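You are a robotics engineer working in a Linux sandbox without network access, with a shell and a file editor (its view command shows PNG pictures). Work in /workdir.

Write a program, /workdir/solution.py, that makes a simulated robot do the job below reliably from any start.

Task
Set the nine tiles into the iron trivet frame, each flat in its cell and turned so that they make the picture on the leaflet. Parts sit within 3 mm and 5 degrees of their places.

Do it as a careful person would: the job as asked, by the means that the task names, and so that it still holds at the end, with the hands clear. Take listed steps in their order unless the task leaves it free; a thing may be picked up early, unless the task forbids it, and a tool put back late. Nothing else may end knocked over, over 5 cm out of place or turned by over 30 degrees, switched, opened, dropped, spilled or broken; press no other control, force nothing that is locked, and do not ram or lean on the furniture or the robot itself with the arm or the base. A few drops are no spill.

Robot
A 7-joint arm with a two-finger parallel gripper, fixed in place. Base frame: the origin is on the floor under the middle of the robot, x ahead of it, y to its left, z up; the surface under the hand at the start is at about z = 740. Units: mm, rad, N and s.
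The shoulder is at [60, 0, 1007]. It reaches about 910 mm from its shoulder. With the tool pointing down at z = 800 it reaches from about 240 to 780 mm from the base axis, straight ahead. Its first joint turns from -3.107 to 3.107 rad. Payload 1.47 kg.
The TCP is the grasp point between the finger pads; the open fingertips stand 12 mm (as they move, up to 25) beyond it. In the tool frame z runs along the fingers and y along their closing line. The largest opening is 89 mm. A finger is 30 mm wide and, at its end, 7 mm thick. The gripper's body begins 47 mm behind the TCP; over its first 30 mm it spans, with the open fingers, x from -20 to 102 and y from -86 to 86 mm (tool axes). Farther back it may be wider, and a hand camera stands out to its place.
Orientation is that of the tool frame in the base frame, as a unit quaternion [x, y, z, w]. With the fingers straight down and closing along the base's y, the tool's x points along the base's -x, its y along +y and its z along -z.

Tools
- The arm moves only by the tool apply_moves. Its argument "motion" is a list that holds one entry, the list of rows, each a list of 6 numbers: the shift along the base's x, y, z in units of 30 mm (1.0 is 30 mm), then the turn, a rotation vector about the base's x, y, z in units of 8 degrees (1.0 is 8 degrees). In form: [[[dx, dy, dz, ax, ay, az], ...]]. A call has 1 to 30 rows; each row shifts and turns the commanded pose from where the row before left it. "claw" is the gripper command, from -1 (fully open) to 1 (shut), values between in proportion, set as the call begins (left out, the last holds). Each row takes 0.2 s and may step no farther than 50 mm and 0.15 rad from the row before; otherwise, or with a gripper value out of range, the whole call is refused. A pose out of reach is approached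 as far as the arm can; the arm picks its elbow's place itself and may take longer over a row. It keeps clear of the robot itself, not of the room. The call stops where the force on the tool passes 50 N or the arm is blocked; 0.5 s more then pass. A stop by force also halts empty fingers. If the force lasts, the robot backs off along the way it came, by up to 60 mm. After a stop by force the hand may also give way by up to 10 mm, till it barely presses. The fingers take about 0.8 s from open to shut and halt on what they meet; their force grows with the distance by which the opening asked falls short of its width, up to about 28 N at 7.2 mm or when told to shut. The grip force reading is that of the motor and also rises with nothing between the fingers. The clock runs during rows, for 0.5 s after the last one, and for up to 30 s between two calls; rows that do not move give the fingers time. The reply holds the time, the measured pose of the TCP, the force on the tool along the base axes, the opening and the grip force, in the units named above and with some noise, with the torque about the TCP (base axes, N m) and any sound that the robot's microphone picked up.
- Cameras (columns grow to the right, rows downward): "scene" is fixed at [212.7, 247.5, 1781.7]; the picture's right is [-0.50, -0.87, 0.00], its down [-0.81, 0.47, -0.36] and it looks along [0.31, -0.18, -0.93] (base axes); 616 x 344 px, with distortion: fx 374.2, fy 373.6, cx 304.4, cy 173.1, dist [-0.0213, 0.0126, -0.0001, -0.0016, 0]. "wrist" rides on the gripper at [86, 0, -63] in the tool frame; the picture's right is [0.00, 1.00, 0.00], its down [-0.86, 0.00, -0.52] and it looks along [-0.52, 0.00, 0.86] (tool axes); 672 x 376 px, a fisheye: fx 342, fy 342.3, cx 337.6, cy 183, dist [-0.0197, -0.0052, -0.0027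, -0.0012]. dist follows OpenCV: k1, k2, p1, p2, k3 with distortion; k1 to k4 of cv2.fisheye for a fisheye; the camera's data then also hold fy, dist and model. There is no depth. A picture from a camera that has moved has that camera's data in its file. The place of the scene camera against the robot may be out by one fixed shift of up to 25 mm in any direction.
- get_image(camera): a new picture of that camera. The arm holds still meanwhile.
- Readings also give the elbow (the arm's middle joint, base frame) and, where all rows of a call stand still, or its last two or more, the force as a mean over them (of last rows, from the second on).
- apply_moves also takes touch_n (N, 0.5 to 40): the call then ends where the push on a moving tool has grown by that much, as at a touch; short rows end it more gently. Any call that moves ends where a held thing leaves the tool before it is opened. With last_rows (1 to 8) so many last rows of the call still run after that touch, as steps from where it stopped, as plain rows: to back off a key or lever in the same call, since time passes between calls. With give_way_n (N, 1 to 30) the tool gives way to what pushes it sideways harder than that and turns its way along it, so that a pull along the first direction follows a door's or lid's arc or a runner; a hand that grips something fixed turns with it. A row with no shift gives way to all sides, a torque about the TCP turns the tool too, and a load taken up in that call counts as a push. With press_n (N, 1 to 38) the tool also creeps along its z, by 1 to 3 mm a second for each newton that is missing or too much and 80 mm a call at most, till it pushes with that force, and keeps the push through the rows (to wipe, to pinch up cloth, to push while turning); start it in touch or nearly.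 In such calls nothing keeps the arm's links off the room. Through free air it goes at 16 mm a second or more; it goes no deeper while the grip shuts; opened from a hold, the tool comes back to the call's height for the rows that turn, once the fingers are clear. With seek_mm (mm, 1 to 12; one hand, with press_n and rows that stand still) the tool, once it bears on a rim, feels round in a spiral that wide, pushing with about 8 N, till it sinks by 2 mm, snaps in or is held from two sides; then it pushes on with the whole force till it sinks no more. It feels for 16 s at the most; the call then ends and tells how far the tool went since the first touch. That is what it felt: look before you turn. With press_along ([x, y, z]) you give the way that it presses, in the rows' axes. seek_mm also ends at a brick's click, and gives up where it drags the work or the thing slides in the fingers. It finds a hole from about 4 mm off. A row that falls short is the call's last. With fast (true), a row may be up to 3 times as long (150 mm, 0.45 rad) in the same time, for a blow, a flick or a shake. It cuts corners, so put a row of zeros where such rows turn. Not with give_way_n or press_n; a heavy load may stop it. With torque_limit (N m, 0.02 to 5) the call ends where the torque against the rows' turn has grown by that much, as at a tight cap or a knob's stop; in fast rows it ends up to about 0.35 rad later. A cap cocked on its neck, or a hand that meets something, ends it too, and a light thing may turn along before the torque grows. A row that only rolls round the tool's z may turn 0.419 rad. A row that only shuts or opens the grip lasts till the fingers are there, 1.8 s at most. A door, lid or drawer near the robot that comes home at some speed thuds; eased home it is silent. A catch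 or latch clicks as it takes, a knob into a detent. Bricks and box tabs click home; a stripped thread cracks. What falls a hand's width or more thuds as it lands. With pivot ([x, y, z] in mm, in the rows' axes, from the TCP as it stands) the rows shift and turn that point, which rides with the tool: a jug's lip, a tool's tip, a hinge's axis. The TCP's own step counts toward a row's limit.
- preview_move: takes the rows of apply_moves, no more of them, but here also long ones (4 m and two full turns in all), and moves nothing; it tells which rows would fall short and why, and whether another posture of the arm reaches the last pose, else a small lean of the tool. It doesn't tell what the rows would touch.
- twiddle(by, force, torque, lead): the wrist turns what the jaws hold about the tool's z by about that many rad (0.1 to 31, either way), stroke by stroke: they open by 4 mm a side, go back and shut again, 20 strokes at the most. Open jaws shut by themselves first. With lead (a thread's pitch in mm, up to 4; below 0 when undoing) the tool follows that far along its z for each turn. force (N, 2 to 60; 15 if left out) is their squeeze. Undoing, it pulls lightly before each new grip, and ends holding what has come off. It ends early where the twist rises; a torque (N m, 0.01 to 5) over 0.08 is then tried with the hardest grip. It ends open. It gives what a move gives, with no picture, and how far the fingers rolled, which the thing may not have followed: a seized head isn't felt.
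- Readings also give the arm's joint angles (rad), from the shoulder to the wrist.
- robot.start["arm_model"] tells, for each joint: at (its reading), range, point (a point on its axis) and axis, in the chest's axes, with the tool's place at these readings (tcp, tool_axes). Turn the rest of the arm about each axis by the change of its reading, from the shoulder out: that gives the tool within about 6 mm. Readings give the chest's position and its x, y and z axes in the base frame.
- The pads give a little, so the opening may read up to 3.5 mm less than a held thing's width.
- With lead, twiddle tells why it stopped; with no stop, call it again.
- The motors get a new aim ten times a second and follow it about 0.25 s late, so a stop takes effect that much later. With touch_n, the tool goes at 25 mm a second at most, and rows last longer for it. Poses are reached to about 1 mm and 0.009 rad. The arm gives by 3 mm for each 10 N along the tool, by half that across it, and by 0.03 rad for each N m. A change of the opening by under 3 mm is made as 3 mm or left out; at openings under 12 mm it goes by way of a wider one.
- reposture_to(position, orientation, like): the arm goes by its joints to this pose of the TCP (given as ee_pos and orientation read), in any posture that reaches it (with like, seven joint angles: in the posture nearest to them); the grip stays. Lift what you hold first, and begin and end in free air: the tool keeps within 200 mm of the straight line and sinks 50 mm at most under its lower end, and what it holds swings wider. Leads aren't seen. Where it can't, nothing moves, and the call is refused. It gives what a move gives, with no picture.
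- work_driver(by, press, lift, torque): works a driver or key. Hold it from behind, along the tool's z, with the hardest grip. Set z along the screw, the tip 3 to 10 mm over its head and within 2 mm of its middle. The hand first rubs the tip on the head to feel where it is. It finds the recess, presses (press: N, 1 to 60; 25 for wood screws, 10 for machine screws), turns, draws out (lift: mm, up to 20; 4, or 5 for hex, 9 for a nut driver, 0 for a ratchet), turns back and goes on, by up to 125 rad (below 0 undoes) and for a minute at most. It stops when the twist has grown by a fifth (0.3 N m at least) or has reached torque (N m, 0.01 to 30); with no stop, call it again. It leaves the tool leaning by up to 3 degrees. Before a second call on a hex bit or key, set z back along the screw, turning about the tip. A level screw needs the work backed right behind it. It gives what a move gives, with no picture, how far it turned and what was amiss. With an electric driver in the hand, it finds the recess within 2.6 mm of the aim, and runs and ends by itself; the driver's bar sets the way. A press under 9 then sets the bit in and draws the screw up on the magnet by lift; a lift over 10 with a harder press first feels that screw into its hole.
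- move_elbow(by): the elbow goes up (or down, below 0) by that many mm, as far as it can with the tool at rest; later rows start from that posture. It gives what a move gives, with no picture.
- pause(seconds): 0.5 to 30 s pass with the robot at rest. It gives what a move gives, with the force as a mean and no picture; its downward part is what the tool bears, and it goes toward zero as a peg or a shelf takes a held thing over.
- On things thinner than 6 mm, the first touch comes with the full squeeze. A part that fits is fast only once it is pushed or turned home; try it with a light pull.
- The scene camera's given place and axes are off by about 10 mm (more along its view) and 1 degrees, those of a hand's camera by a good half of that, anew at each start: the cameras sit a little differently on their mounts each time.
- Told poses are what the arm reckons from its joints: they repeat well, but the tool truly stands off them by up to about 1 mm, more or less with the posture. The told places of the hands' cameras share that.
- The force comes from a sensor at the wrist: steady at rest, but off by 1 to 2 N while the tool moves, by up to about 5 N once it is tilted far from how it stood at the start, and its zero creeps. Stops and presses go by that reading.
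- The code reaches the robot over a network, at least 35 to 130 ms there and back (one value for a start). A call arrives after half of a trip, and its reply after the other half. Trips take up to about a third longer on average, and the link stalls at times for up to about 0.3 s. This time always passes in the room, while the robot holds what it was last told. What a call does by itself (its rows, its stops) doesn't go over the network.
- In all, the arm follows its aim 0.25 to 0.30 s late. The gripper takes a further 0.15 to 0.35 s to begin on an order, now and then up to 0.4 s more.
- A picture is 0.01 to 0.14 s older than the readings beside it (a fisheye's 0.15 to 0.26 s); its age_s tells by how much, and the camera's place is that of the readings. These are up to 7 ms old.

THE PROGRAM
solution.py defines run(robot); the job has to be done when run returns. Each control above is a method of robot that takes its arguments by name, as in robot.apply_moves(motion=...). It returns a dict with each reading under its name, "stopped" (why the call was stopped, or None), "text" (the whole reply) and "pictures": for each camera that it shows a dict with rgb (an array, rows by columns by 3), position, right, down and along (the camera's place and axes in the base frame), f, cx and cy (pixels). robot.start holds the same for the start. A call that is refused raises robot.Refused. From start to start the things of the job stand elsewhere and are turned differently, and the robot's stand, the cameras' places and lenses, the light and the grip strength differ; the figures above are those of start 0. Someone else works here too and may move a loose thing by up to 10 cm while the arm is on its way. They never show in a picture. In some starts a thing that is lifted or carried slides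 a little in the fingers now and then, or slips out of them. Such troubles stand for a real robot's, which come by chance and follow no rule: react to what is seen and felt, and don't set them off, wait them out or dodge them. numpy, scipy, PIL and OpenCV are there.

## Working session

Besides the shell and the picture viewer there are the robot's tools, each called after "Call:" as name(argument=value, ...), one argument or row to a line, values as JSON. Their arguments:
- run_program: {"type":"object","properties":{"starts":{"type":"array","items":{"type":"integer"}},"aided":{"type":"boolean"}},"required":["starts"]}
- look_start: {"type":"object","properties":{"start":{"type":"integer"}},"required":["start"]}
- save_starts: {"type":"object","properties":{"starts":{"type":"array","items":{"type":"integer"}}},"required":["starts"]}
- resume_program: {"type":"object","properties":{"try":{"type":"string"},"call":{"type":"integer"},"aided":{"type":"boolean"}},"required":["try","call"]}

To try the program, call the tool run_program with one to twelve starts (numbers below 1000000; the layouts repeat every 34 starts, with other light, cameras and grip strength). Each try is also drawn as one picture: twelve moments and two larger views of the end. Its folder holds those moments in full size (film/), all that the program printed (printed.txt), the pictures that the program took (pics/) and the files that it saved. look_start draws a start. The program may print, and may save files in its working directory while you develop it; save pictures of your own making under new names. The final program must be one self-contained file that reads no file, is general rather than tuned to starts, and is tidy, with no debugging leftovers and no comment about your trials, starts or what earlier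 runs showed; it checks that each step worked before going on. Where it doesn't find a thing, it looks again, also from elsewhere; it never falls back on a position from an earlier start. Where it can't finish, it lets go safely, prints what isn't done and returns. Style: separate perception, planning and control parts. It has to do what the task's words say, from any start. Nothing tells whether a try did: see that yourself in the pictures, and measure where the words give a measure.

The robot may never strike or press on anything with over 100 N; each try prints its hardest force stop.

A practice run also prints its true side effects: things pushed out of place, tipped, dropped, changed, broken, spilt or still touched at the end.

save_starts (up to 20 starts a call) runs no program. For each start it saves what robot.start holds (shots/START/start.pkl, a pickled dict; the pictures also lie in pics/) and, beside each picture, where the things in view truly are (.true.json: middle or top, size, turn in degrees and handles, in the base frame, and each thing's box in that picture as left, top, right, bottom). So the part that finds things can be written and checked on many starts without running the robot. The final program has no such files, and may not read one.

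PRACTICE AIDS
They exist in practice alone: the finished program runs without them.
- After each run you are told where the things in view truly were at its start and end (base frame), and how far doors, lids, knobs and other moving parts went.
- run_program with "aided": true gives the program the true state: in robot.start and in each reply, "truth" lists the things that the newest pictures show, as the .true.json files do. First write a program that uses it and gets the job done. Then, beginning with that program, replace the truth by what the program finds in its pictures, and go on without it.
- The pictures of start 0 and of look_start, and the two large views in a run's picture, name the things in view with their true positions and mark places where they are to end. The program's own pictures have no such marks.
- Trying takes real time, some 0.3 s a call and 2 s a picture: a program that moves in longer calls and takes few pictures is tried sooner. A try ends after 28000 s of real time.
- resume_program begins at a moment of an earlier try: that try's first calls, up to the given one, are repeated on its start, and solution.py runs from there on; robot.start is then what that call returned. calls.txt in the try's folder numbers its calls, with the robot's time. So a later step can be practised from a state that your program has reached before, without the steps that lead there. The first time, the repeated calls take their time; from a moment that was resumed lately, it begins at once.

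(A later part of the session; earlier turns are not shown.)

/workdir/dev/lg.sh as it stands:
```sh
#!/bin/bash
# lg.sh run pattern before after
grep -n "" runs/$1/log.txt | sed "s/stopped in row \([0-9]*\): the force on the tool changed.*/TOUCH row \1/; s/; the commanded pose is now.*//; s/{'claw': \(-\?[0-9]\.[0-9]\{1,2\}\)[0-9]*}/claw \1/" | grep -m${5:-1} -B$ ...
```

```bash
cd /workdir && grep -n "PLAN\|TROUBLE\|CHECK\|mount\|face at\|TESTDROP\|down at" runs/016_start41/log.txt | cut -c1-170 | head -170
```

```text
16:mount [4.78 5.99 6.05] [-0.28  0.73  0.01] frame [703.9  -2.1 763. ] -0.0 0.0 [(84, 84), (63, 63), (168, 168), (126, 126), (84, 84), (84, 84)] [0.19 1.31] share 0.88
28:mount [2.06 4.39 5.08] [-0.35  0.7   0.35] frame [705.5  -1.8 763. ] -0.5 0.0 [(122, 122), (78, 76), (114, 114), (77, 76), (126, 125)] [0.11 0.32] share 1.01
31:PLAN sunflower [676.7 210.9 751. ] 42.9 0.0 hold [ 0.   0.  14.2] 0.0 0.0 (0, 0) cost 0.8 
43:TESTDROP (0, 0) [-79.4  85.4   6. ] -16.1 0.0
45:TROUBLE test drop
51:PLAN sunflower [629.2  83.8 773.5] 73.5 0.0 hold [ 0.   0.  14.2] -90.0 0.0 (0, 0) cost 2.4 
63:  down at 2.5
68:  CHECK (0, 0) 0.98 [ 0.6 -0.1 -0.1] 0.0 0.1 True
69:PLAN petal [ 524.3 -111.3  751. ] -122.1 0.0 hold [ 0.   0.  14.2] 0.0 0.0 (0, -1) cost 0.7 
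75:TROUBLE the fingers missed the tile
83:PLAN petal [ 563.1 -200.8  751. ] -120.2 0.0 hold [ 0.   0.  14.2] 0.0 0.0 (0, -1) cost 0.8 
91:TESTDROP (0, -1) [-72.4 -70.4   6. ] -56.8 0.0
93:TROUBLE test drop
99:PLAN petal [633.1 -72.9 773.4] -58.6 0.0 hold [ 0.   0.  14.2] 0.0 0.0 (0, -1) cost 2.4 
111:  down at 2.4
116:  CHECK (0, -1) 0.99 [0.  0.1 0. ] 0.1 0.1 True
117:PLAN petal [517.5 142.2 751. ] 46.3 0.0 hold [ 0.   0.  14.2] 0.0 0.0 (0, 1) cost 0.8 
129:  down at 2.9
134:  CHECK (0, 1) 0.98 [ 0.1 -0.3 -0.1] -0.2 0.1 True
135:PLAN petal [574.2 237.4 751. ] -100.1 0.0 hold [ 0.   0.  14.2] 180.0 0.0 (-1, 0) cost 1.1 
147:TESTDROP (-1, 0) [-34.3   7.5   6. ] -175.5 0.0
149:TROUBLE test drop
155:PLAN petal [664.4   0.7 775.7] -174.3 15.3 hold [ 0.   0.  18.7] 180.0 0.0 (-1, 0) cost 2.6 
167:  down at 0.3
172:  CHECK (-1, 0) 0.99 [-0.1 -0.2 -0.2] -0.1 0.0 True
173:PLAN petal [ 482.8 -247.1  751. ] 42.2 0.0 hold [ 0.   0.  14.2] 0.0 0.0 (1, 0) cost 1.4 
181:TESTDROP (1, 0) [54.1 -6.7  6. ] -0.5 0.0
183:TROUBLE test drop
189:PLAN petal [759.9  -7.1 771. ] 0.2 5.8 hold [ 0.   0.  25.1] -0.8 0.0 (1, 0) cost -1.3 SLIDE [760.5  -2.2 769. ] -0.5 0.0
195:  CHECK (1, 0) 0.99 [-0.6 -5.6  2.6] 0.5 6.2 False
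199:  face at 1.7
206:  CHECK (1, 0) 1.00 [-0.7 -0.1 -0.2] 0.0 0.1 True
207:PLAN leaf [ 747.1 -205.8  751. ] 127.5 0.0 hold [ 0.   0.  14.2] 90.0 0.0 (-1, -1) cost 3.4 
215:TESTDROP (-1, -1) [ 28.4 -62.6   6. ] 167.8 0.0
217:TROUBLE test drop
223:PLAN leaf [741.1 -63.4 777.9] 168.7 11.2 hold [-1.2  0.  17.3] 180.0 15.0 None cost 11.0 
236:PLAN leaf [ 649.7 -191.6  751. ] 161.7 0.0 hold [ 0.   0.  14.2] 90.0 0.0 (-1, -1) cost 2.5 
248:  down at 7.5
253:  CHECK (-1, -1) 1.00 [0.4 0.2 0.3] -0.7 0.5 True
254:PLAN leaf [ 513.9 -396.6  751. ] 7.9 0.0 hold [ 0.   0.  14.2] 0.0 0.0 (1, -1) cost 3.7 
262:TESTDROP (1, -1) [-42.5  53.8   6. ] -91.0 0.0
264:TROUBLE test drop
270:PLAN leaf [658.4  51.6 774.6] -95.7 13.2 hold [ 0.   0.  20.7] 0.0 0.0 (1, -1) cost 7.5 
276:TROUBLE the fingers missed the tile
282:PLAN leaf [649.5  54.2 768.9] -90.5 0.0 hold [ 0.   0.  20.7] 0.0 0.0 (1, -1) cost 11.7 
288:TROUBLE the fingers missed the tile
294:PLAN leaf [649.8  54.1 769.4] -90.4 0.0 hold [ 0.   0.  20.7] 180.0 0.0 (1, -1) cost 11.3 
300:TROUBLE the fingers missed the tile
306:PLAN leaf [649.4  53.6 769.2] -90.6 0.0 hold [ 0.   0.  20.7] 90.0 0.0 (1, -1) cost 13.8 
312:TROUBLE the fingers missed the tile
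318:PLAN leaf [650.6  52.6 768.8] -90.3 0.0 hold [ 0.   0.  20.7] 0.0 0.0 (1, -1) cost 17.9 
324:TROUBLE the fingers missed the tile
330:PLAN leaf [650.1  53.2 768.9] -90.3 0.0 hold [ 0.   0.  20.7] 180.0 0.0 (1, -1) cost 17.0 
336:TROUBLE the fingers missed the tile
342:PLAN leaf [649.3  52.7 769.2] -90.4 0.0 hold [-1.2  0.  23.8] 180.0 15.0 None cost 17.7 
348:TROUBLE the fingers missed the tile
354:PLAN leaf [649.  54. 770.] -90.4 2.0 hold [ 1.2  0.  23.8] 0.0 15.0 None cost 16.5 
360:TROUBLE the fingers missed the tile
366:PLAN leaf [655.6 -49.8 772. ] -1.4 6.4 hold [ 1.2  0.  23.8] 0.0 15.0 None cost 17.3 
373:TROUBLE a leaf tile isn't where it was
379:PLAN leaf [651.4  53.4 768.6] -90.3 0.0 hold [ 0.   0.  20.7] 90.0 0.0 (1, -1) cost 19.3 
385:TROUBLE the fingers missed the tile
391:PLAN leaf [650.6  54.1 767.9] -90.7 0.0 hold [ 0.   1.2 23.8] 90.0 15.0 None cost 20.4 
397:TROUBLE the fingers missed the tile
403:PLAN leaf [793.9 200.9 751. ] -130.7 0.0 hold [-0.  -1.8 18.6] 90.0 35.0 None cost 10.4 
416:PLAN leaf [665.9 308.7 751. ] -63.4 0.0 hold [ 0.   0.  14.2] 0.0 0.0 (1, 1) cost 3.1 
424:TESTDROP (1, 1) [60.9 58.   6. ] -3.1 0.0
426:TROUBLE test drop
432:PLAN leaf [762.8  53.7 771.2] 0.3 6.0 hold [ 0.   0.  25.1] 4.0 0.0 (1, 1) cost -2.6 SLIDE [760.9  52.8 769. ] -0.5 0.0
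438:  CHECK (1, 1) 0.99 [1.9 0.5 2.3] 0.7 6.0 False
442:  face at 1.4
449:  CHECK (1, 1) 1.00 [-1.6 -0.4  0. ] 0.0 0.4 True
450:PLAN leaf [650.8  53.4 768.7] -90.4 0.0 hold [ 0.6  0.  24.9] 0.0 25.0 None cost 20.6 
456:TROUBLE the fingers missed the tile
462:PLAN leaf [650.6  52.6 768.8] -90.4 0.0 hold [-0.6  0.  24.9] 180.0 25.0 None cost 20.1 
468:TROUBLE the fingers missed the tile
474:PLAN leaf [649.6  53.  770.9] -90.6 3.5 hold [ 1.8 -0.  25.1] 180.0 35.0 None cost 18.2 
480:TROUBLE the fingers missed the tile
486:PLAN leaf [649.3  53.5 769.5] -90.8 2.2 hold [-1.8  0.  25.1] 0.0 35.0 None cost 18.8 
492:TROUBLE the fingers missed the tile
500:PLAN leaf [754.2  45.5 771.9] -179.9 6.3 hold [ 0.   1.2 23.8] 90.0 15.0 None cost 17.1 
507:TROUBLE a leaf tile isn't where it was
513:PLAN leaf [650.4  53.7 768.4] -90.6 0.0 hold [ 0.   0.6 24.9] 90.0 25.0 None cost 20.8 
517:PLAN leaf [650.6  53.1 768.8] -90.7 0.0 hold [-5.8  0.  24.5] 0.0 45.0 None cost 21.7 
523:TROUBLE the fingers missed the tile
529:PLAN leaf [651.6  53.2 768.4] -90.7 0.0 hold [-0.  -1.8 25.1] 90.0 35.0 None cost 22.5 
535:TROUBLE the fingers missed the tile
541:PLAN leaf [ 782.1 -404.6  751. ] 22.3 0.0 hold [ 0.   5.8 18. ] -90.0 45.0 None cost 11.3 
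554:PLAN leaf [ 648.9 -340.   751. ] 59.9 0.0 hold [ 0.   0.  14.2] 0.0 0.0 (1, -1) cost 3.5 
566:  down at 8.4
571:  CHECK (1, -1) 0.99 [-0.3 -0.2  0.1] 0.2 0.2 True
589:PLAN leaf [651.   54.7 769. ] -90.4 0.0 hold [-0.  -5.8 24.5] 90.0 45.0 None cost 20.9 
595:TROUBLE the fingers missed the tile
618:PLAN leaf [651.3  52.9 769. ] -90.7 0.0 hold [ -0.  -10.9  23.1] 90.0 55.0 None cost 24.1 
624:TROUBLE the fingers missed the tile
647:PLAN leaf [652.5  55.2 769. ] -90.6 0.0 hold [ 0.   1.2 23.8] 90.0 15.0 None cost 23.0 
653:TROUBLE the fingers missed the tile
659:PLAN leaf [753.7  45.9 773.7] 179.8 7.3 hold [-1.2  0.  23.8] 180.0 15.0 None cost 16.8 
666:TROUBLE a leaf tile isn't where it was
672:PLAN leaf [652.3  54.9 769.2] -90.6 0.0 hold [ 0.   0.6 24.9] 90.0 25.0 None cost 23.5 
678:TROUBLE the fingers missed the tile
684:PLAN leaf [651.8  53.2 768.3] -90.8 2.0 hold [-0.  -1.8 25.1] 90.0 35.0 None cost 27.5 
690:TROUBLE the fingers missed the tile
696:PLAN leaf [651.8  53.1 770.6] -90.5 4.3 hold [ 5.8 -0.  24.5] 180.0 45.0 None cost 18.0 
702:TROUBLE the fingers missed the tile
710:PLAN leaf [651.5  52.8 769.2] -91.1 2.9 hold [-10.9   0.   23.1] 0.0 55.0 None cost 24.4 
716:TROUBLE the fingers missed the tile
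722:PLAN leaf [653.1  53.7 769.5] -90.8 4.4 hold [-1.2  0.  23.8] 180.0 15.0 None cost 21.0 
729:TROUBLE the fingers missed the tile
737:PLAN leaf [654.8  54.3 769.4] -91.9 0.0 hold [10.9 -0.  23.1] 180.0 55.0 None cost 23.9 
743:TROUBLE the fingers missed the tile
749:PLAN leaf [655.8  54.4 769. ] -91.9 0.0 hold [-0.  -5.8 24.5] 90.0 45.0 None cost 25.9 
756:TROUBLE the fingers missed the tile
```

```bash
cd /workdir && grep -n "PLAN\|TROUBLE\|mount\|face at\|TESTDROP\|down at" runs/016_start39/log.txt | cut -c1-150; echo;  grep -n "PLAN\|TROUBLE\|mount\|face at\|TESTDROP\|down at" runs/016_start42/log.txt | cut -c1-150 | sed -n 15,60p
```

```text
16:mount [-5.82 10.28 17.8 ] [0.12 0.06 0.18] frame [546.8   5.6 763.1] 0.2 0.0 [(77, 77), (0, 0), (108, 109), (168, 168), (82, 84), (18, 18)] [0.66 2
28:mount [-7.08 -0.18 13.84] [-0.27  0.3   0.49] frame [553.6   1.6 763. ] -0.1 0.0 [(129, 126), (91, 83), (120, 120), (83, 79), (120, 120)] [0.21 0.6
31:PLAN sunflower [422.8 175.6 751. ] 45.1 0.0 hold [ 0.   0.  14.2] 0.0 0.0 (0, 0) cost 0.9 
43:TESTDROP (0, 0) [ 1.4 -6.7  6. ] 89.2 0.0
45:TROUBLE test drop
51:PLAN sunflower [553.2  -4.  771.4] 0.8 6.0 hold [ 0.   0.  25.1] -1.3 0.0 (0, 0) cost -0.8 SLIDE [553.7   1.6 769. ] -0.1 0.0
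61:  face at 0.3
69:PLAN petal [362.1  36.  751. ] -140.1 0.0 hold [ 0.   0.  14.2] 180.0 0.0 (-1, 0) cost 0.6 
81:TROUBLE stopped in row 7: the held thing left the tool; the commanded pose is now the measured one
87:PLAN petal [473.   18.3 774. ] -178.5 0.0 hold [ 0.   0.  14.2] 180.0 0.0 (-1, 0) cost 1.6 
99:  down at 1.2
105:PLAN petal [ 690.7 -316.5  751. ] -107.1 0.0 hold [ 0.   0.  14.2] 0.0 0.0 (0, -1) cost 1.0 
113:TROUBLE stopped in row 13: the held thing left the tool; the commanded pose is now the measured one
119:PLAN petal [ 542.1 -125.4  763. ] -72.1 9.0 hold [ 0.   0.  20.7] 0.0 0.0 (0, -1) cost 5.2 
126:TROUBLE the fingers missed the tile
132:PLAN petal [ 533.7 -127.9  760.2] -71.4 23.5 hold [ 0.   0.  18.7] 90.0 0.0 (0, -1) cost 4.6 
144:  down at 3.2
150:PLAN petal [319.6 257.2 751. ] 12.4 0.0 hold [ 0.   0.  14.2] 0.0 0.0 (0, 1) cost 1.3 
157:TROUBLE stopped in row 4: the held thing left the tool; the commanded pose is now the measured one
163:PLAN petal [572.9 398.4 751. ] -174.4 0.0 hold [ 0.   0.  14.2] 180.0 0.0 (0, 1) cost 1.4 
171:TROUBLE stopped in row 11: the held thing left the tool; the commanded pose is now the measured one
177:PLAN petal [528.8 165.6 756.5] 57.4 14.2 hold [ 0.   0.  14.2] -90.0 0.0 (0, 1) cost 2.5 
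189:  down at 6.6
195:PLAN petal [321.7 255.5 751. ] 12.6 0.0 hold [ 0.   0.  14.2] 90.0 0.0 (1, 0) cost 3.3 
203:TESTDROP (1, 0) [-38.3  56.1   6. ] 28.1 0.0
205:TROUBLE test drop
217:PLAN petal [510.2  61.8 776. ] 33.2 12.2 hold [ 0.   0.  20.7] 0.0 0.0 (1, 0) cost 3.9 
223:TROUBLE the fingers missed the tile
229:PLAN petal [515.6  58.3 776.4] 21.4 13.0 hold [ 0.   0.  20.7] 0.0 0.0 (1, 0) cost 3.9 
235:TROUBLE the fingers missed the tile
241:PLAN petal [515.9  58.4 776.8] 22.0 13.4 hold [ 0.   0.  20.7] 90.0 0.0 (1, 0) cost 6.3 
247:TROUBLE the fingers missed the tile
259:PLAN petal [522.4  62.4 778.1] 28.5 17.2 hold [ 0.   0.  18.7] 0.0 0.0 (1, 0) cost 3.7 
265:TROUBLE the fingers missed the tile
271:PLAN petal [522.3  63.3 777.5] 22.4 17.7 hold [ 0.   0.  20.7] -90.0 0.0 (1, 0) cost 7.8 
277:TROUBLE the fingers missed the tile
283:PLAN petal [509.2  59.7 776.4] 25.7 12.9 hold [ 0.   0.  20.7] -90.0 0.0 (1, 0) cost 6.3 
289:TROUBLE the fingers missed the tile
295:PLAN petal [509.5  59.9 776.9] 27.3 12.5 hold [ 0.   0.  18.7] 90.0 0.0 (1, 0) cost 11.2 
304:TROUBLE stopped in row 5: the held thing left the tool; the commanded pose is now the measured one
310:PLAN petal [557.2  29.4 779.5] 15.1 0.0 hold [ 0.   0.  14.2] 0.0 0.0 (1, 0) cost 2.2 
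322:  down at 1.6
328:PLAN leaf [588.6 169.4 751. ] -125.5 0.0 hold [ 0.   0.  14.2] 90.0 0.0 (1, 1) cost 2.7 
336:TESTDROP (1, 1) [47.3 59.   6. ] -11.0 0.0
338:TROUBLE test drop
344:PLAN leaf [602.4  60.9 774.8] -17.7 14.2 hold [ 0.   0.  20.7] 90.0 0.0 (1, 1) cost 7.5 
350:TROUBLE the fingers missed the tile
356:PLAN leaf [590.8  59.4 777. ] -28.0 14.7 hold [ 0.   0.  18.7] 0.0 0.0 (1, 1) cost 5.3 
362:TROUBLE the fingers missed the tile
368:PLAN leaf [589.5  58.4 777.6] -23.0 14.2 hold [ 0.   0.  20.7] 90.0 0.0 (1, 1) cost 5.7 
374:TROUBLE the fingers missed the tile
380:PLAN leaf [601.1  60.2 775.4] -36.7 11.5 hold [ 0.   0.  20.7] 0.0 0.0 (1, 1) cost 5.6 
386:TROUBLE the fingers missed the tile
392:PLAN leaf [598.4  60.5 775.8] -33.2 11.6 hold [ 0.   0.  18.7] 90.0 0.0 (1, 1) cost 6.4 
398:TROUBLE the fingers missed the tile
404:PLAN leaf [601.9  60.1 775.2] -34.0 11.0 hold [ 0.   0.  20.7] 180.0 0.0 (1, -1) cost 7.0 
410:TROUBLE the fingers missed the tile
416:PLAN leaf [599.8  60.5 775.7] -27.3 12.4 hold [ 0.   0.  20.7] 0.0 0.0 (1, 1) cost 5.5 
423:TROUBLE the fingers missed the tile
429:PLAN leaf [598.8  60.2 775.5] -27.6 12.5 hold [ 0.   0.  20.7] -90.0 0.0 (1, 1) cost 6.4 
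435:TROUBLE the fingers missed the tile
441:PLAN leaf [601.7  60.5 775.6] -29.5 11.4 hold [ 0.   0.  20.7] 0.0 0.0 (1, 1) cost 10.5 
447:TROUBLE the fingers missed the tile
453:PLAN leaf [602.1  60.6 775.5] -30.7 11.1 hold [ 1.2  0.  21.8] 0.0 15.0 None cost 11.3 
466:PLAN leaf [678.2 200.9 751. ] 16.6 0.0 hold [ 0.   0.  14.2] 90.0 0.0 (1, 1) cost 2.6 
478:  down at 2.8
484:PLAN leaf [ 470.  -179.7  751. ] 22.6 0.0 hold [ 0.   0.  14.2] -90.0 0.0 (-1, -1) cost 2.9 
496:  down at 8.7
502:PLAN leaf [ 584.9 -446.8  751. ] -92.4 0.0 hold [ 0.   0.  14.2] 0.0 0.0 (1, -1) cost 3.3 
510:TESTDROP (1, -1) [-41.4 -49.3   5.9] -94.8 0.0
512:TROUBLE test drop
518:PLAN leaf [511.8 -47.2 780. ] -94.1 0.0 hold [ 0.   0.  14.2] 90.0 0.0 (1, -1) cost 3.8 
530:  down at 7.0
536:PLAN leaf [ 627.8 -205.3  751. ] 176.6 0.0 hold [ 0.   0.  14.2] -90.0 0.0 (-1, 1) cost 4.1 
548:  down at 3.0

117:PLAN petal [381.9 198.3 751. ] -37.5 0.0 hold [ 0.   0.  14.2] 0.0 0.0 (0, 1) cost 1.0 
124:TROUBLE a petal tile isn't where it was
130:PLAN petal [342.5 248.  751. ] -36.4 0.0 hold [ 0.   0.  14.2] 0.0 0.0 (0, 1) cost 1.2 
138:TESTDROP (0, 1) [62.  64.8  6. ] 123.1 0.0
140:TROUBLE test drop
146:PLAN petal [619.1 112.9 773.6] 121.7 6.1 hold [ 0.   0.  20.7] 0.0 0.0 (0, 1) cost 3.6 
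152:TROUBLE the fingers missed the tile
158:PLAN petal [618.7 111.8 772.7] 119.6 9.0 hold [ 0.   0.  20.7] 180.0 0.0 (0, 1) cost 5.2 
165:TROUBLE the fingers missed the tile
171:PLAN petal [620.7 111.9 773.3] 117.8 9.3 hold [ 0.   0.  20.7] 0.0 0.0 (0, 1) cost 9.7 
178:TROUBLE the fingers missed the tile
184:PLAN petal [619.3 111.2 773.3] 117.3 9.0 hold [ 0.   0.  20.7] 180.0 0.0 (0, 1) cost 9.6 
191:TROUBLE the fingers missed the tile
197:PLAN petal [617.2 111.2 773.2] 115.4 8.0 hold [ 0.   0.  20.7] -90.0 0.0 (0, 1) cost 10.2 
203:TROUBLE the fingers missed the tile
209:PLAN petal [627.5 104.9 772.4] 92.7 8.0 hold [ 0.   0.  20.7] 0.0 0.0 (0, 1) cost 4.6 
215:TROUBLE the fingers missed the tile
221:PLAN petal [610.1 103.9 768.2] 90.1 0.0 hold [ 0.   0.  20.7] 0.0 0.0 (0, 1) cost 4.3 
233:  down at 0.2
239:PLAN petal [ 454.7 -235.   751. ] 108.6 0.0 hold [ 0.   0.  14.2] 180.0 0.0 (0, -1) cost 1.3 
247:TESTDROP (0, -1) [11.5 45.9  6. ] -99.8 0.0
249:TROUBLE test drop
255:PLAN petal [569.2  95.1 779.5] -98.7 0.0 hold [ 0.   0.  14.2] 0.0 0.0 (0, -1) cost 2.3 
267:  down at 2.7
273:PLAN leaf [ 400.3 -100.7  751. ] 98.5 0.0 hold [ 0.   0.  14.2] 180.0 0.0 (-1, -1) cost 2.7 
281:TESTDROP (-1, -1) [-52.2 -47.8   6. ] -172.2 0.0
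283:TROUBLE test drop
289:PLAN leaf [506.4  -3.  773.9] -171.3 13.4 hold [ 0.   0.  25.1] 171.0 0.0 (-1, -1) cost 2.4 SLIDE [501.5  -5.3 769. ] -179.9 0.0
299:  face at 3.7
307:PLAN leaf [498.2 303.4 751. ] 146.5 0.0 hold [ 0.   0.  14.2] 0.0 0.0 (-1, 1) cost 2.8 
315:TESTDROP (-1, 1) [-50.   51.8   6. ] 101.5 0.0
317:TROUBLE test drop
323:PLAN leaf [501.  104.5 768.6] 89.7 0.0 hold [ 0.   0.  25.1] -76.4 0.0 (-1, 1) cost -3.7 SLIDE [501.4 104.7 769. ] 90.1 0.0
330:PLAN leaf [ 661.5 -237.3  751. ] 89.4 0.0 hold [ 0.   0.  14.2] 0.0 0.0 (1, -1) cost 3.3 
342:  down at 7.9
348:PLAN leaf [ 481.9 -341.3  751. ] 113.2 0.0 hold [ 0.   0.  14.2] -90.0 0.0 (1, 1) cost 3.9 
356:TESTDROP (1, 1) [-61.3 -18.3   6. ] 20.9 0.0
358:TROUBLE test drop
364:PLAN leaf [499.3  33.2 779.4] 21.9 0.0 hold [ 0.   0.  14.2] -90.0 0.0 (1, 1) cost 4.6 
376:  down at 7.2
```

```bash
cd /workdir && W=230 dev/lg.sh 016_start42 "PLAN petal \[619.1" 6 42;  W=230 dev/lg.sh 016_start39 "PLAN leaf \[602.4" 6 24
```

```text
140:TROUBLE test drop
141:   move 2 claw -0.35 to [618.3 114.2 810.3] 123.1 0.0 err [-0.  -0.5  0.1] [ 0.1  0.1 -0.4] q [ 0.07  0.53  0.15  1.8  -0.1   0.82 -1.87] o 60.0 F [-0.1, 0.1, 0.1] t 179.3 
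142:   move 2 {} to [598.3 114.1 821.6] 123.1 0.0 err [ 0.2 -0.9  1. ] [ 0.1  0.1 -0.4] q [ 0.06  0.45  0.16  1.89 -0.09  0.81 -1.87] o 60.0 F [0.1, 0.0, 0.5] t 180.3 
143:   move 6 claw -1.0 to [618.3 114.2 910. ] 123.1 0.0 err [ 0.2 -0.3 -0.1] [ 0.1  0.1 -0.4] q [ 0.05  0.39  0.18  1.7  -0.08  1.06 -1.89] o 88.8 F [-0.1, 0.1, -0.1] t 182.1 
144:  picture 28
145:  seen [('petal', '[619.1 112.9 773.6] 121.7 6.1', 1.0), ('petal', '[612.   49.8 768.9] 0.2 0.2', 1.0), ('sunflower', '[556.7  48.5 768.7] 0.0 0.2', 0.98), ('petal', '[501.8  49.2 769.8] -179.7 1.5', 0.78)]
146:PLAN petal [619.1 112.9 773.6] 121.7 6.1 hold [ 0.   0.  20.7] 0.0 0.0 (0, 1) cost 3.6 
147:   move 6 claw -0.35 to [617.7 111.3 819.8] 121.7 6.1 err [-0.1 -0.4  0.4] [-0.   0.4 -0.1] q [ 0.    0.46  0.19  1.9  -0.02  0.71 -1.93] o 60.0 F [0.0, -0.1, 0.2] t 184.7 
148:  picture 29
149:  seen [('petal', '[619.4 113.  774.4] 121.7 6.3', 0.99)]
150:   move 13 {'touch_n': 3.0} to [617.9 111.3 795. ] 121.7 6.3 err [-0.1 -0.3  0.3] [-0.2 -0.  -0.1] q [ 0.04  0.51  0.16  1.92 -0.02  0.64 -1.94] o 60.0 F [-0.1, 0.2, 0.3] t 188.3 
151:   move 2 claw 1.0 to [617.9 111.2 795. ] 121.7 6.3 err [ 9.5  6.4 14.3] [ 0.5 -1.6 -0.1] q [ 0.04  0.49  0.16  1.9  -0.01  0.64 -1.94] o 10.0 F [9.2, 7.8, 13.2] t 190.1 
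152:TROUBLE the fingers missed the tile
153:   move 2 claw -0.35 to [627.4 117.6 809.3] 121.7 7.8 err [ 0.   0.  -0.1] [-0.1  0.1 -0. ] q [ 0.04  0.49  0.16  1.9  -0.01  0.64 -1.94] o 60.5 F [0.0, 0.0, 0.0] t 192.4 
154:   move 3 {} to [607.4 117.6 826.7] 121.7 7.8 err [ -9.4  -7.3 -13.9] [-0.6  1.5 -0.1] q [ 0.02  0.42  0.17  2.   -0.    0.65 -1.94] o 60.5 F [0.1, 0.1, 0.0] t 193.6 
155:   move 6 claw -1.0 to [627.4 117.6 910. ] 121.7 7.8 err [ 0.   0.5 -0.4] [0.2 0.1 0. ] q [ 0.01  0.34  0.19  1.81  0.01  0.88 -1.94] o 88.8 F [-0.2, 0.0, 0.0] t 195.3 
156:  picture 30
157:  seen [('petal', '[611.9  49.8 768.7] 0.3 0.6', 0.99), ('petal', '[618.7 111.8 772.7] 119.6 9.0', 0.99), ('sunflower', '[556.6  48.3 768.2] -0.0 0.4', 0.98)]
158:PLAN petal [618.7 111.8 772.7] 119.6 9.0 hold [ 0.   0.  20.7] 180.0 0.0 (0, 1) cost 5.2 
159:   move 30 claw -0.35 to [616.3 109.5 821.1] -60.4 9.0 err [-0.5  0.1 -0.9] [-0.1 -0.  -0. ] q [ 0.42  0.44 -0.26  1.96  0.33  0.65  0.99] o 60.0 F [0.0, 0.3, 0.3] t 203.2 
160:   move 2 claw -0.35 to [616.3 109.5 821.1] -60.4 9.0 err [-0.5  0.1 -1. ] [-0.1 -0.   0.1] q [ 0.42  0.44 -0.26  1.96  0.33  0.65  0.99] o 60.0 F [0.3, 0.3, 0.2] t 204.2 
161:  picture 31
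162:  seen [('petal', '[618.5 112.  774.2] 119.7 8.9', 0.99)]
163:   move 13 {'touch_n': 3.0} to [616.1 109.8 794.7] -60.3 8.9 err [-0.4  0.1 -1.7] [-0.4 -0.2  0. ] q [ 0.45  0.5  -0.28  1.97  0.38  0.59  0.96] o 60.0 F [0.0, 0.2, 0.1] t 208.3 
164:   move 2 claw 1.0 to [616.  109.9 794.3] -60.3 8.9 err [ 0.7 -0.2  3.8] [-0.  -0.3 -0. ] q [ 0.45  0.49 -0.28  1.96  0.38  0.6   0.96] o 0.0 F [-0.3, 0.1, 0.3] t 210.0 stopped in row 2: the held thing left the tool
165:TROUBLE the fingers missed the tile
166:   move 2 claw -0.35 to [616.  109.9 798.1] -60.3 8.9 err [ 1.2 -0.5  0.1] [-0.1 -0.4 -0. ] q [ 0.45  0.49 -0.28  1.96  0.38  0.6   0.96] o 60.5 F [0.0, 0.3, 0.0] t 211.8 
167:   move 4 {} to [596.3 109.7 827.4] -60.3 8.9 err [ 0.6  0.4 -0.3] [-0.  -0.5 -0. ] q [ 0.48  0.38 -0.31  2.04  0.33  0.62  1.  ] o 60.5 F [-0.3, 0.4, 0.0] t 213.1 
168:   move 6 claw -1.0 to [616.  109.9 910. ] -60.3 8.9 err [ 0.6 -0.9  0.3] [ 0.  -0.4 -0. ] q [ 0.49  0.3  -0.35  1.89  0.24  0.85  1.06] o 88.5 F [0.0, 0.2, 0.0] t 214.9 
169:  picture 32
170:  seen [('petal', '[611.8  50.3 768.5] 0.2 0.2', 1.0), ('petal', '[501.   49.2 768.5] -179.5 0.4', 1.0), ('petal', '[620.7 111.9 773.3] 117.8 9.3', 1.0), ('sunflower', '[556.5  49.1 768.7] 0.2 0.3', 0.99)]
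171:PLAN petal [620.7 111.9 773.3] 117.8 9.3 hold [ 0.   0.  20.7] 0.0 0.0 (0, 1) cost 9.7 
172:   move 30 claw -0.35 to [618.1 109.7 821.1] 117.8 9.3 err [ 1.2 -0.4 -1.4] [0.2 0.2 0.1] q [ 0.    0.44  0.18  1.96  0.02  0.61 -1.91] o 60.5 F [-0.1, 0.1, 0.2] t 222.5 
173:   move 2 claw -0.35 to [618.1 109.7 821.1] 117.8 9.3 err [ 1.4 -0.3 -0.4] [0.1 0.1 0.1] q [ 0.    0.44  0.18  1.96  0.02  0.61 -1.91] o 60.5 F [-0.1, 0.2, 0.2] t 223.5 
174:  picture 33
175:  seen [('petal', '[621.1 111.1 773.9] 117.8 9.3', 0.99)]
176:   move 13 {'touch_n': 3.0} to [618.6 108.8 794.3] 117.8 9.3 err [ 1.   0.3 -0.7] [0.1 0.4 0.1] q [ 0.    0.49  0.18  1.96  0.01  0.57 -1.91] o 60.5 F [-0.1, 0.1, 0.0] t 227.1 
177:   move 2 claw 1.0 to [618.8 108.9 794.1] 117.8 9.3 err [ 1.6 -0.   4.4] [0.1 0.2 0. ] q [ 0.    0.49  0.18  1.96  0.01  0.57 -1.91] o 0.0 F [-0.9, -0.5, 6.9] t 228.9 
178:TROUBLE the fingers missed the tile
179:   move 2 claw -0.35 to [618.8 108.9 798.5] 117.8 9.3 err [ 1.7  0.2 -0.2] [-0.   0.2  0.1] q [ 0.    0.49  0.18  1.96  0.01  0.57 -1.91] o 60.0 F [0.1, -0.1, 0.1] t 231.3 
180:   move 4 {} to [599.2 109.  827.7] 117.8 9.3 err [-0.1 -0.7 -4.5] [0.  0.1 0.1] q [-0.01  0.38  0.2   2.04  0.03  0.59 -1.91] o 60.0 F [-0.2, 0.1, 0.1] t 232.7 
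181:   move 6 claw -1.0 to [618.8 108.9 910. ] 117.8 9.3 err [ 0.1 -0.5  0.3] [0.3 0.2 0.1] q [-0.03  0.3   0.21  1.88  0.04  0.84 -1.91] o 88.8 F [-0.1, 0.1, 0.1] t 234.5 
182:  picture 34
183:  seen [('petal', '[612.   49.8 768.7] 0.2 0.1', 1.0), ('petal', '[619.3 111.2 773.3] 117.3 9.0', 0.99), ('sunflower', '[556.8  48.6 768.8] 0.1 0.1', 0.98)]
184:PLAN petal [619.3 111.2 773.3] 117.3 9.0 hold [ 0.   0.  20.7] 180.0 0.0 (0, 1) cost 9.6 
185:   move 30 claw -0.35 to [616.8 109.2 821. ] -62.7 9.0 err [-0.6  0.  -0.9] [ 0.1 -0.3 -0.1] q [ 0.4   0.44 -0.24  1.97  0.3   0.63  1.05] o 60.0 F [0.4, 0.1, 0.4] t 242.4 
186:   move 2 claw -0.35 to [616.8 109.2 821. ] -62.7 9.0 err [-0.6  0.1 -0.8] [ 0.1 -0.3 -0.1] q [ 0.4   0.44 -0.24  1.97  0.3   0.63  1.05] o 60.0 F [-0.1, 0.0, 0.3] t 243.4 
187:  picture 35
188:  seen [('petal', '[619.3 111.2 773.8] 117.3 8.8', 0.99)]
338:TROUBLE test drop
339:   move 2 claw -0.35 to [600.7  60.5 810.3] 78.9 0.0 err [-0.5 -0.5 -0. ] [-0.1  0.1  0. ] q [ 0.02  0.45  0.1   1.92 -0.07  0.78 -1.22] o 60.1 F [0.3, 0.2, 0.1] t 470.9 
340:   move 2 {} to [580.6  60.4 821.6] 78.9 0.0 err [-0.1  0.1 -0.7] [-0.1  0.1  0. ] q [ 0.01  0.37  0.11  2.   -0.06  0.77 -1.22] o 60.1 F [0.2, -0.1, -0.2] t 472.1 
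341:   move 6 claw -1.0 to [600.7  60.5 910. ] 78.9 0.0 err [-0.  -0.1 -0.4] [-0.1  0.1 -0.1] q [ 0.    0.3   0.12  1.83 -0.04  1.02 -1.23] o 88.9 F [0.3, -0.1, 0.1] t 473.9 
342:  picture 61
343:  seen [('leaf', '[602.4  60.9 774.8] -17.7 14.2', 1.0), ('petal', '[608.6   1.1 768.7] 0.3 0.3', 0.99), ('petal', '[553.5 -54.2 768.4] -89.5 0.3', 0.99), ('petal', '[498.    0.6 768.8] 179.9 0.1', 0.99), ('sunflower', '[554. 
344:PLAN leaf [602.4  60.9 774.8] -17.7 14.2 hold [ 0.   0.  20.7] 90.0 0.0 (1, 1) cost 7.5 
345:   move 6 claw -0.35 to [607.3  59.9 822.4] 72.7 14.2 err [-0.5 -0.4 -0.1] [-0.4 -0.1 -0.1] q [ 0.03  0.61  0.07  1.59  0.03  1.18 -1.19] o 60.1 F [0.4, -0.3, 0.0] t 477.1 
346:  picture 62
347:  seen [('leaf', '[602.7  61.1 775.5] -17.6 14.3', 0.99), ('petal', '[554.3  56.6 768.7] 89.9 0.2', 0.78)]
348:   move 13 {'touch_n': 3.0} to [607.7  60.  795.6] 72.7 14.3 err [-0.2 -0.3 -0.3] [-0.1  0.1 -0.1] q [ 0.02  0.66  0.07  1.59  0.03  1.13 -1.2 ] o 60.1 F [0.3, -0.1, 0.1] t 481.0 
349:   move 2 claw 1.0 to [607.7  59.9 795.5] 72.7 14.3 err [ 0.5 -0.8  2.2] [-0.2 -0.1 -0.1] q [ 0.02  0.65  0.07  1.59  0.03  1.13 -1.2 ] o 0.0 F [0.7, -0.8, 3.9] t 483.3 
350:TROUBLE the fingers missed the tile
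351:   move 2 claw -0.35 to [607.8  59.7 796.1] 72.7 14.3 err [-0.5  0.2 -0.9] [ 0.1 -0.  -0.1] q [ 0.02  0.65  0.07  1.6   0.04  1.13 -1.2 ] o 59.6 F [0.2, -0.2, 0.2] t 485.5 
352:   move 4 {} to [587.7  59.7 830.4] 72.7 14.3 err [-0.6  0.6 -1. ] [ 0.1 -0.  -0.1] q [ 0.01  0.54  0.08  1.68  0.04  1.16 -1.19] o 59.6 F [0.2, -0.2, 0.0] t 486.9 
353:   move 6 claw -1.0 to [607.8  59.7 910. ] 72.7 14.3 err [ 0.1 -0.4  0. ] [-0.1 -0.1 -0.1] q [ 0.01  0.52  0.09  1.47  0.03  1.39 -1.18] o 88.4 F [0.1, -0.2, 0.1] t 488.9 
354:  picture 63
355:  seen [('leaf', '[590.8  59.4 777. ] -28.0 14.7', 1.0), ('petal', '[554.1 -54.1 769. ] -89.6 0.2', 0.99), ('petal', '[609.1   0.8 768.8] 0.3 0.2', 0.99), ('petal', '[498.6   0.6 769.3] 179.8 0.3', 0.99), ('sunflower', '[554.9
356:PLAN leaf [590.8  59.4 777. ] -28.0 14.7 hold [ 0.   0.  18.7] 0.0 0.0 (1, 1) cost 5.3 
357:   move 22 claw -0.35 to [595.6  59.4 822.3] -28.0 14.7 err [1.3 0.7 0. ] [-0.   0.  -0.2] q [ 0.25  0.6  -0.18  1.61  0.14  1.2   0.5 ] o 60.5 F [0.2, -0.2, 0.0] t 495.4 
358:  picture 64
359:  seen [('leaf', '[590.5  60.2 777.5] -28.0 14.6', 0.97)]
360:   move 13 {'touch_n': 3.0} to [595.2  60.2 795.6] -28.0 14.6 err [ 0.6 -0.2  0.1] [ 0.2  0.1 -0.2] q [ 0.24  0.64 -0.18  1.63  0.14  1.14  0.49] o 60.5 F [0.2, 0.0, 0.2] t 499.2 
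361:   move 2 claw 1.0 to [595.3  60.1 795.7] -28.0 14.6 err [ 2.5 -0.1  3.3] [-0.1 -0.  -0.3] q [ 0.25  0.64 -0.18  1.62  0.14  1.15  0.5 ] o 0.0 F [1.9, -0.2, 5.6] t 501.6 
362:TROUBLE the fingers missed the tile
363:   move 2 claw -0.35 to [597.8  60.  799. ] -28.3 14.6 err [-0.2  0.  -0.1] [0.  0.  0.1] q [ 0.25  0.64 -0.18  1.62  0.14  1.15  0.49] o 60.5 F [0.2, -0.2, 0.2] t 504.3 
364:   move 4 {} to [577.8  60.  828.6] -28.3 14.6 err [-1.9  0.1 -3.2] [0.  0.  0.1] q [ 0.26  0.52 -0.18  1.72  0.12  1.16  0.5 ] o 60.5 F [0.2, -0.2, 0.1] t 505.8 
365:   move 6 claw -1.0 to [597.8  60.  910. ] -28.3 14.6 err [-1.9  0.2  0.3] [0.  0.  0.1] q [ 0.25  0.5  -0.19  1.51  0.11  1.4   0.52] o 88.9 F [0.1, -0.1, -0.1] t 507.7 
366:  picture 65
367:  seen [('leaf', '[589.5  58.4 777.6] -23.0 14.2', 1.0), ('petal', '[553.9 -53.9 769.2] -89.4 0.4', 0.99), ('petal', '[498.4   0.8 769.3] 180.0 0.3', 0.99), ('sunflower', '[554.2   0.8 769.1] -0.1 0.4', 0.99), ('petal', '[608.
368:PLAN leaf [589.5  58.4 777.6] -23.0 14.2 hold [ 0.   0.  20.7] 90.0 0.0 (1, 1) cost 5.7 
```

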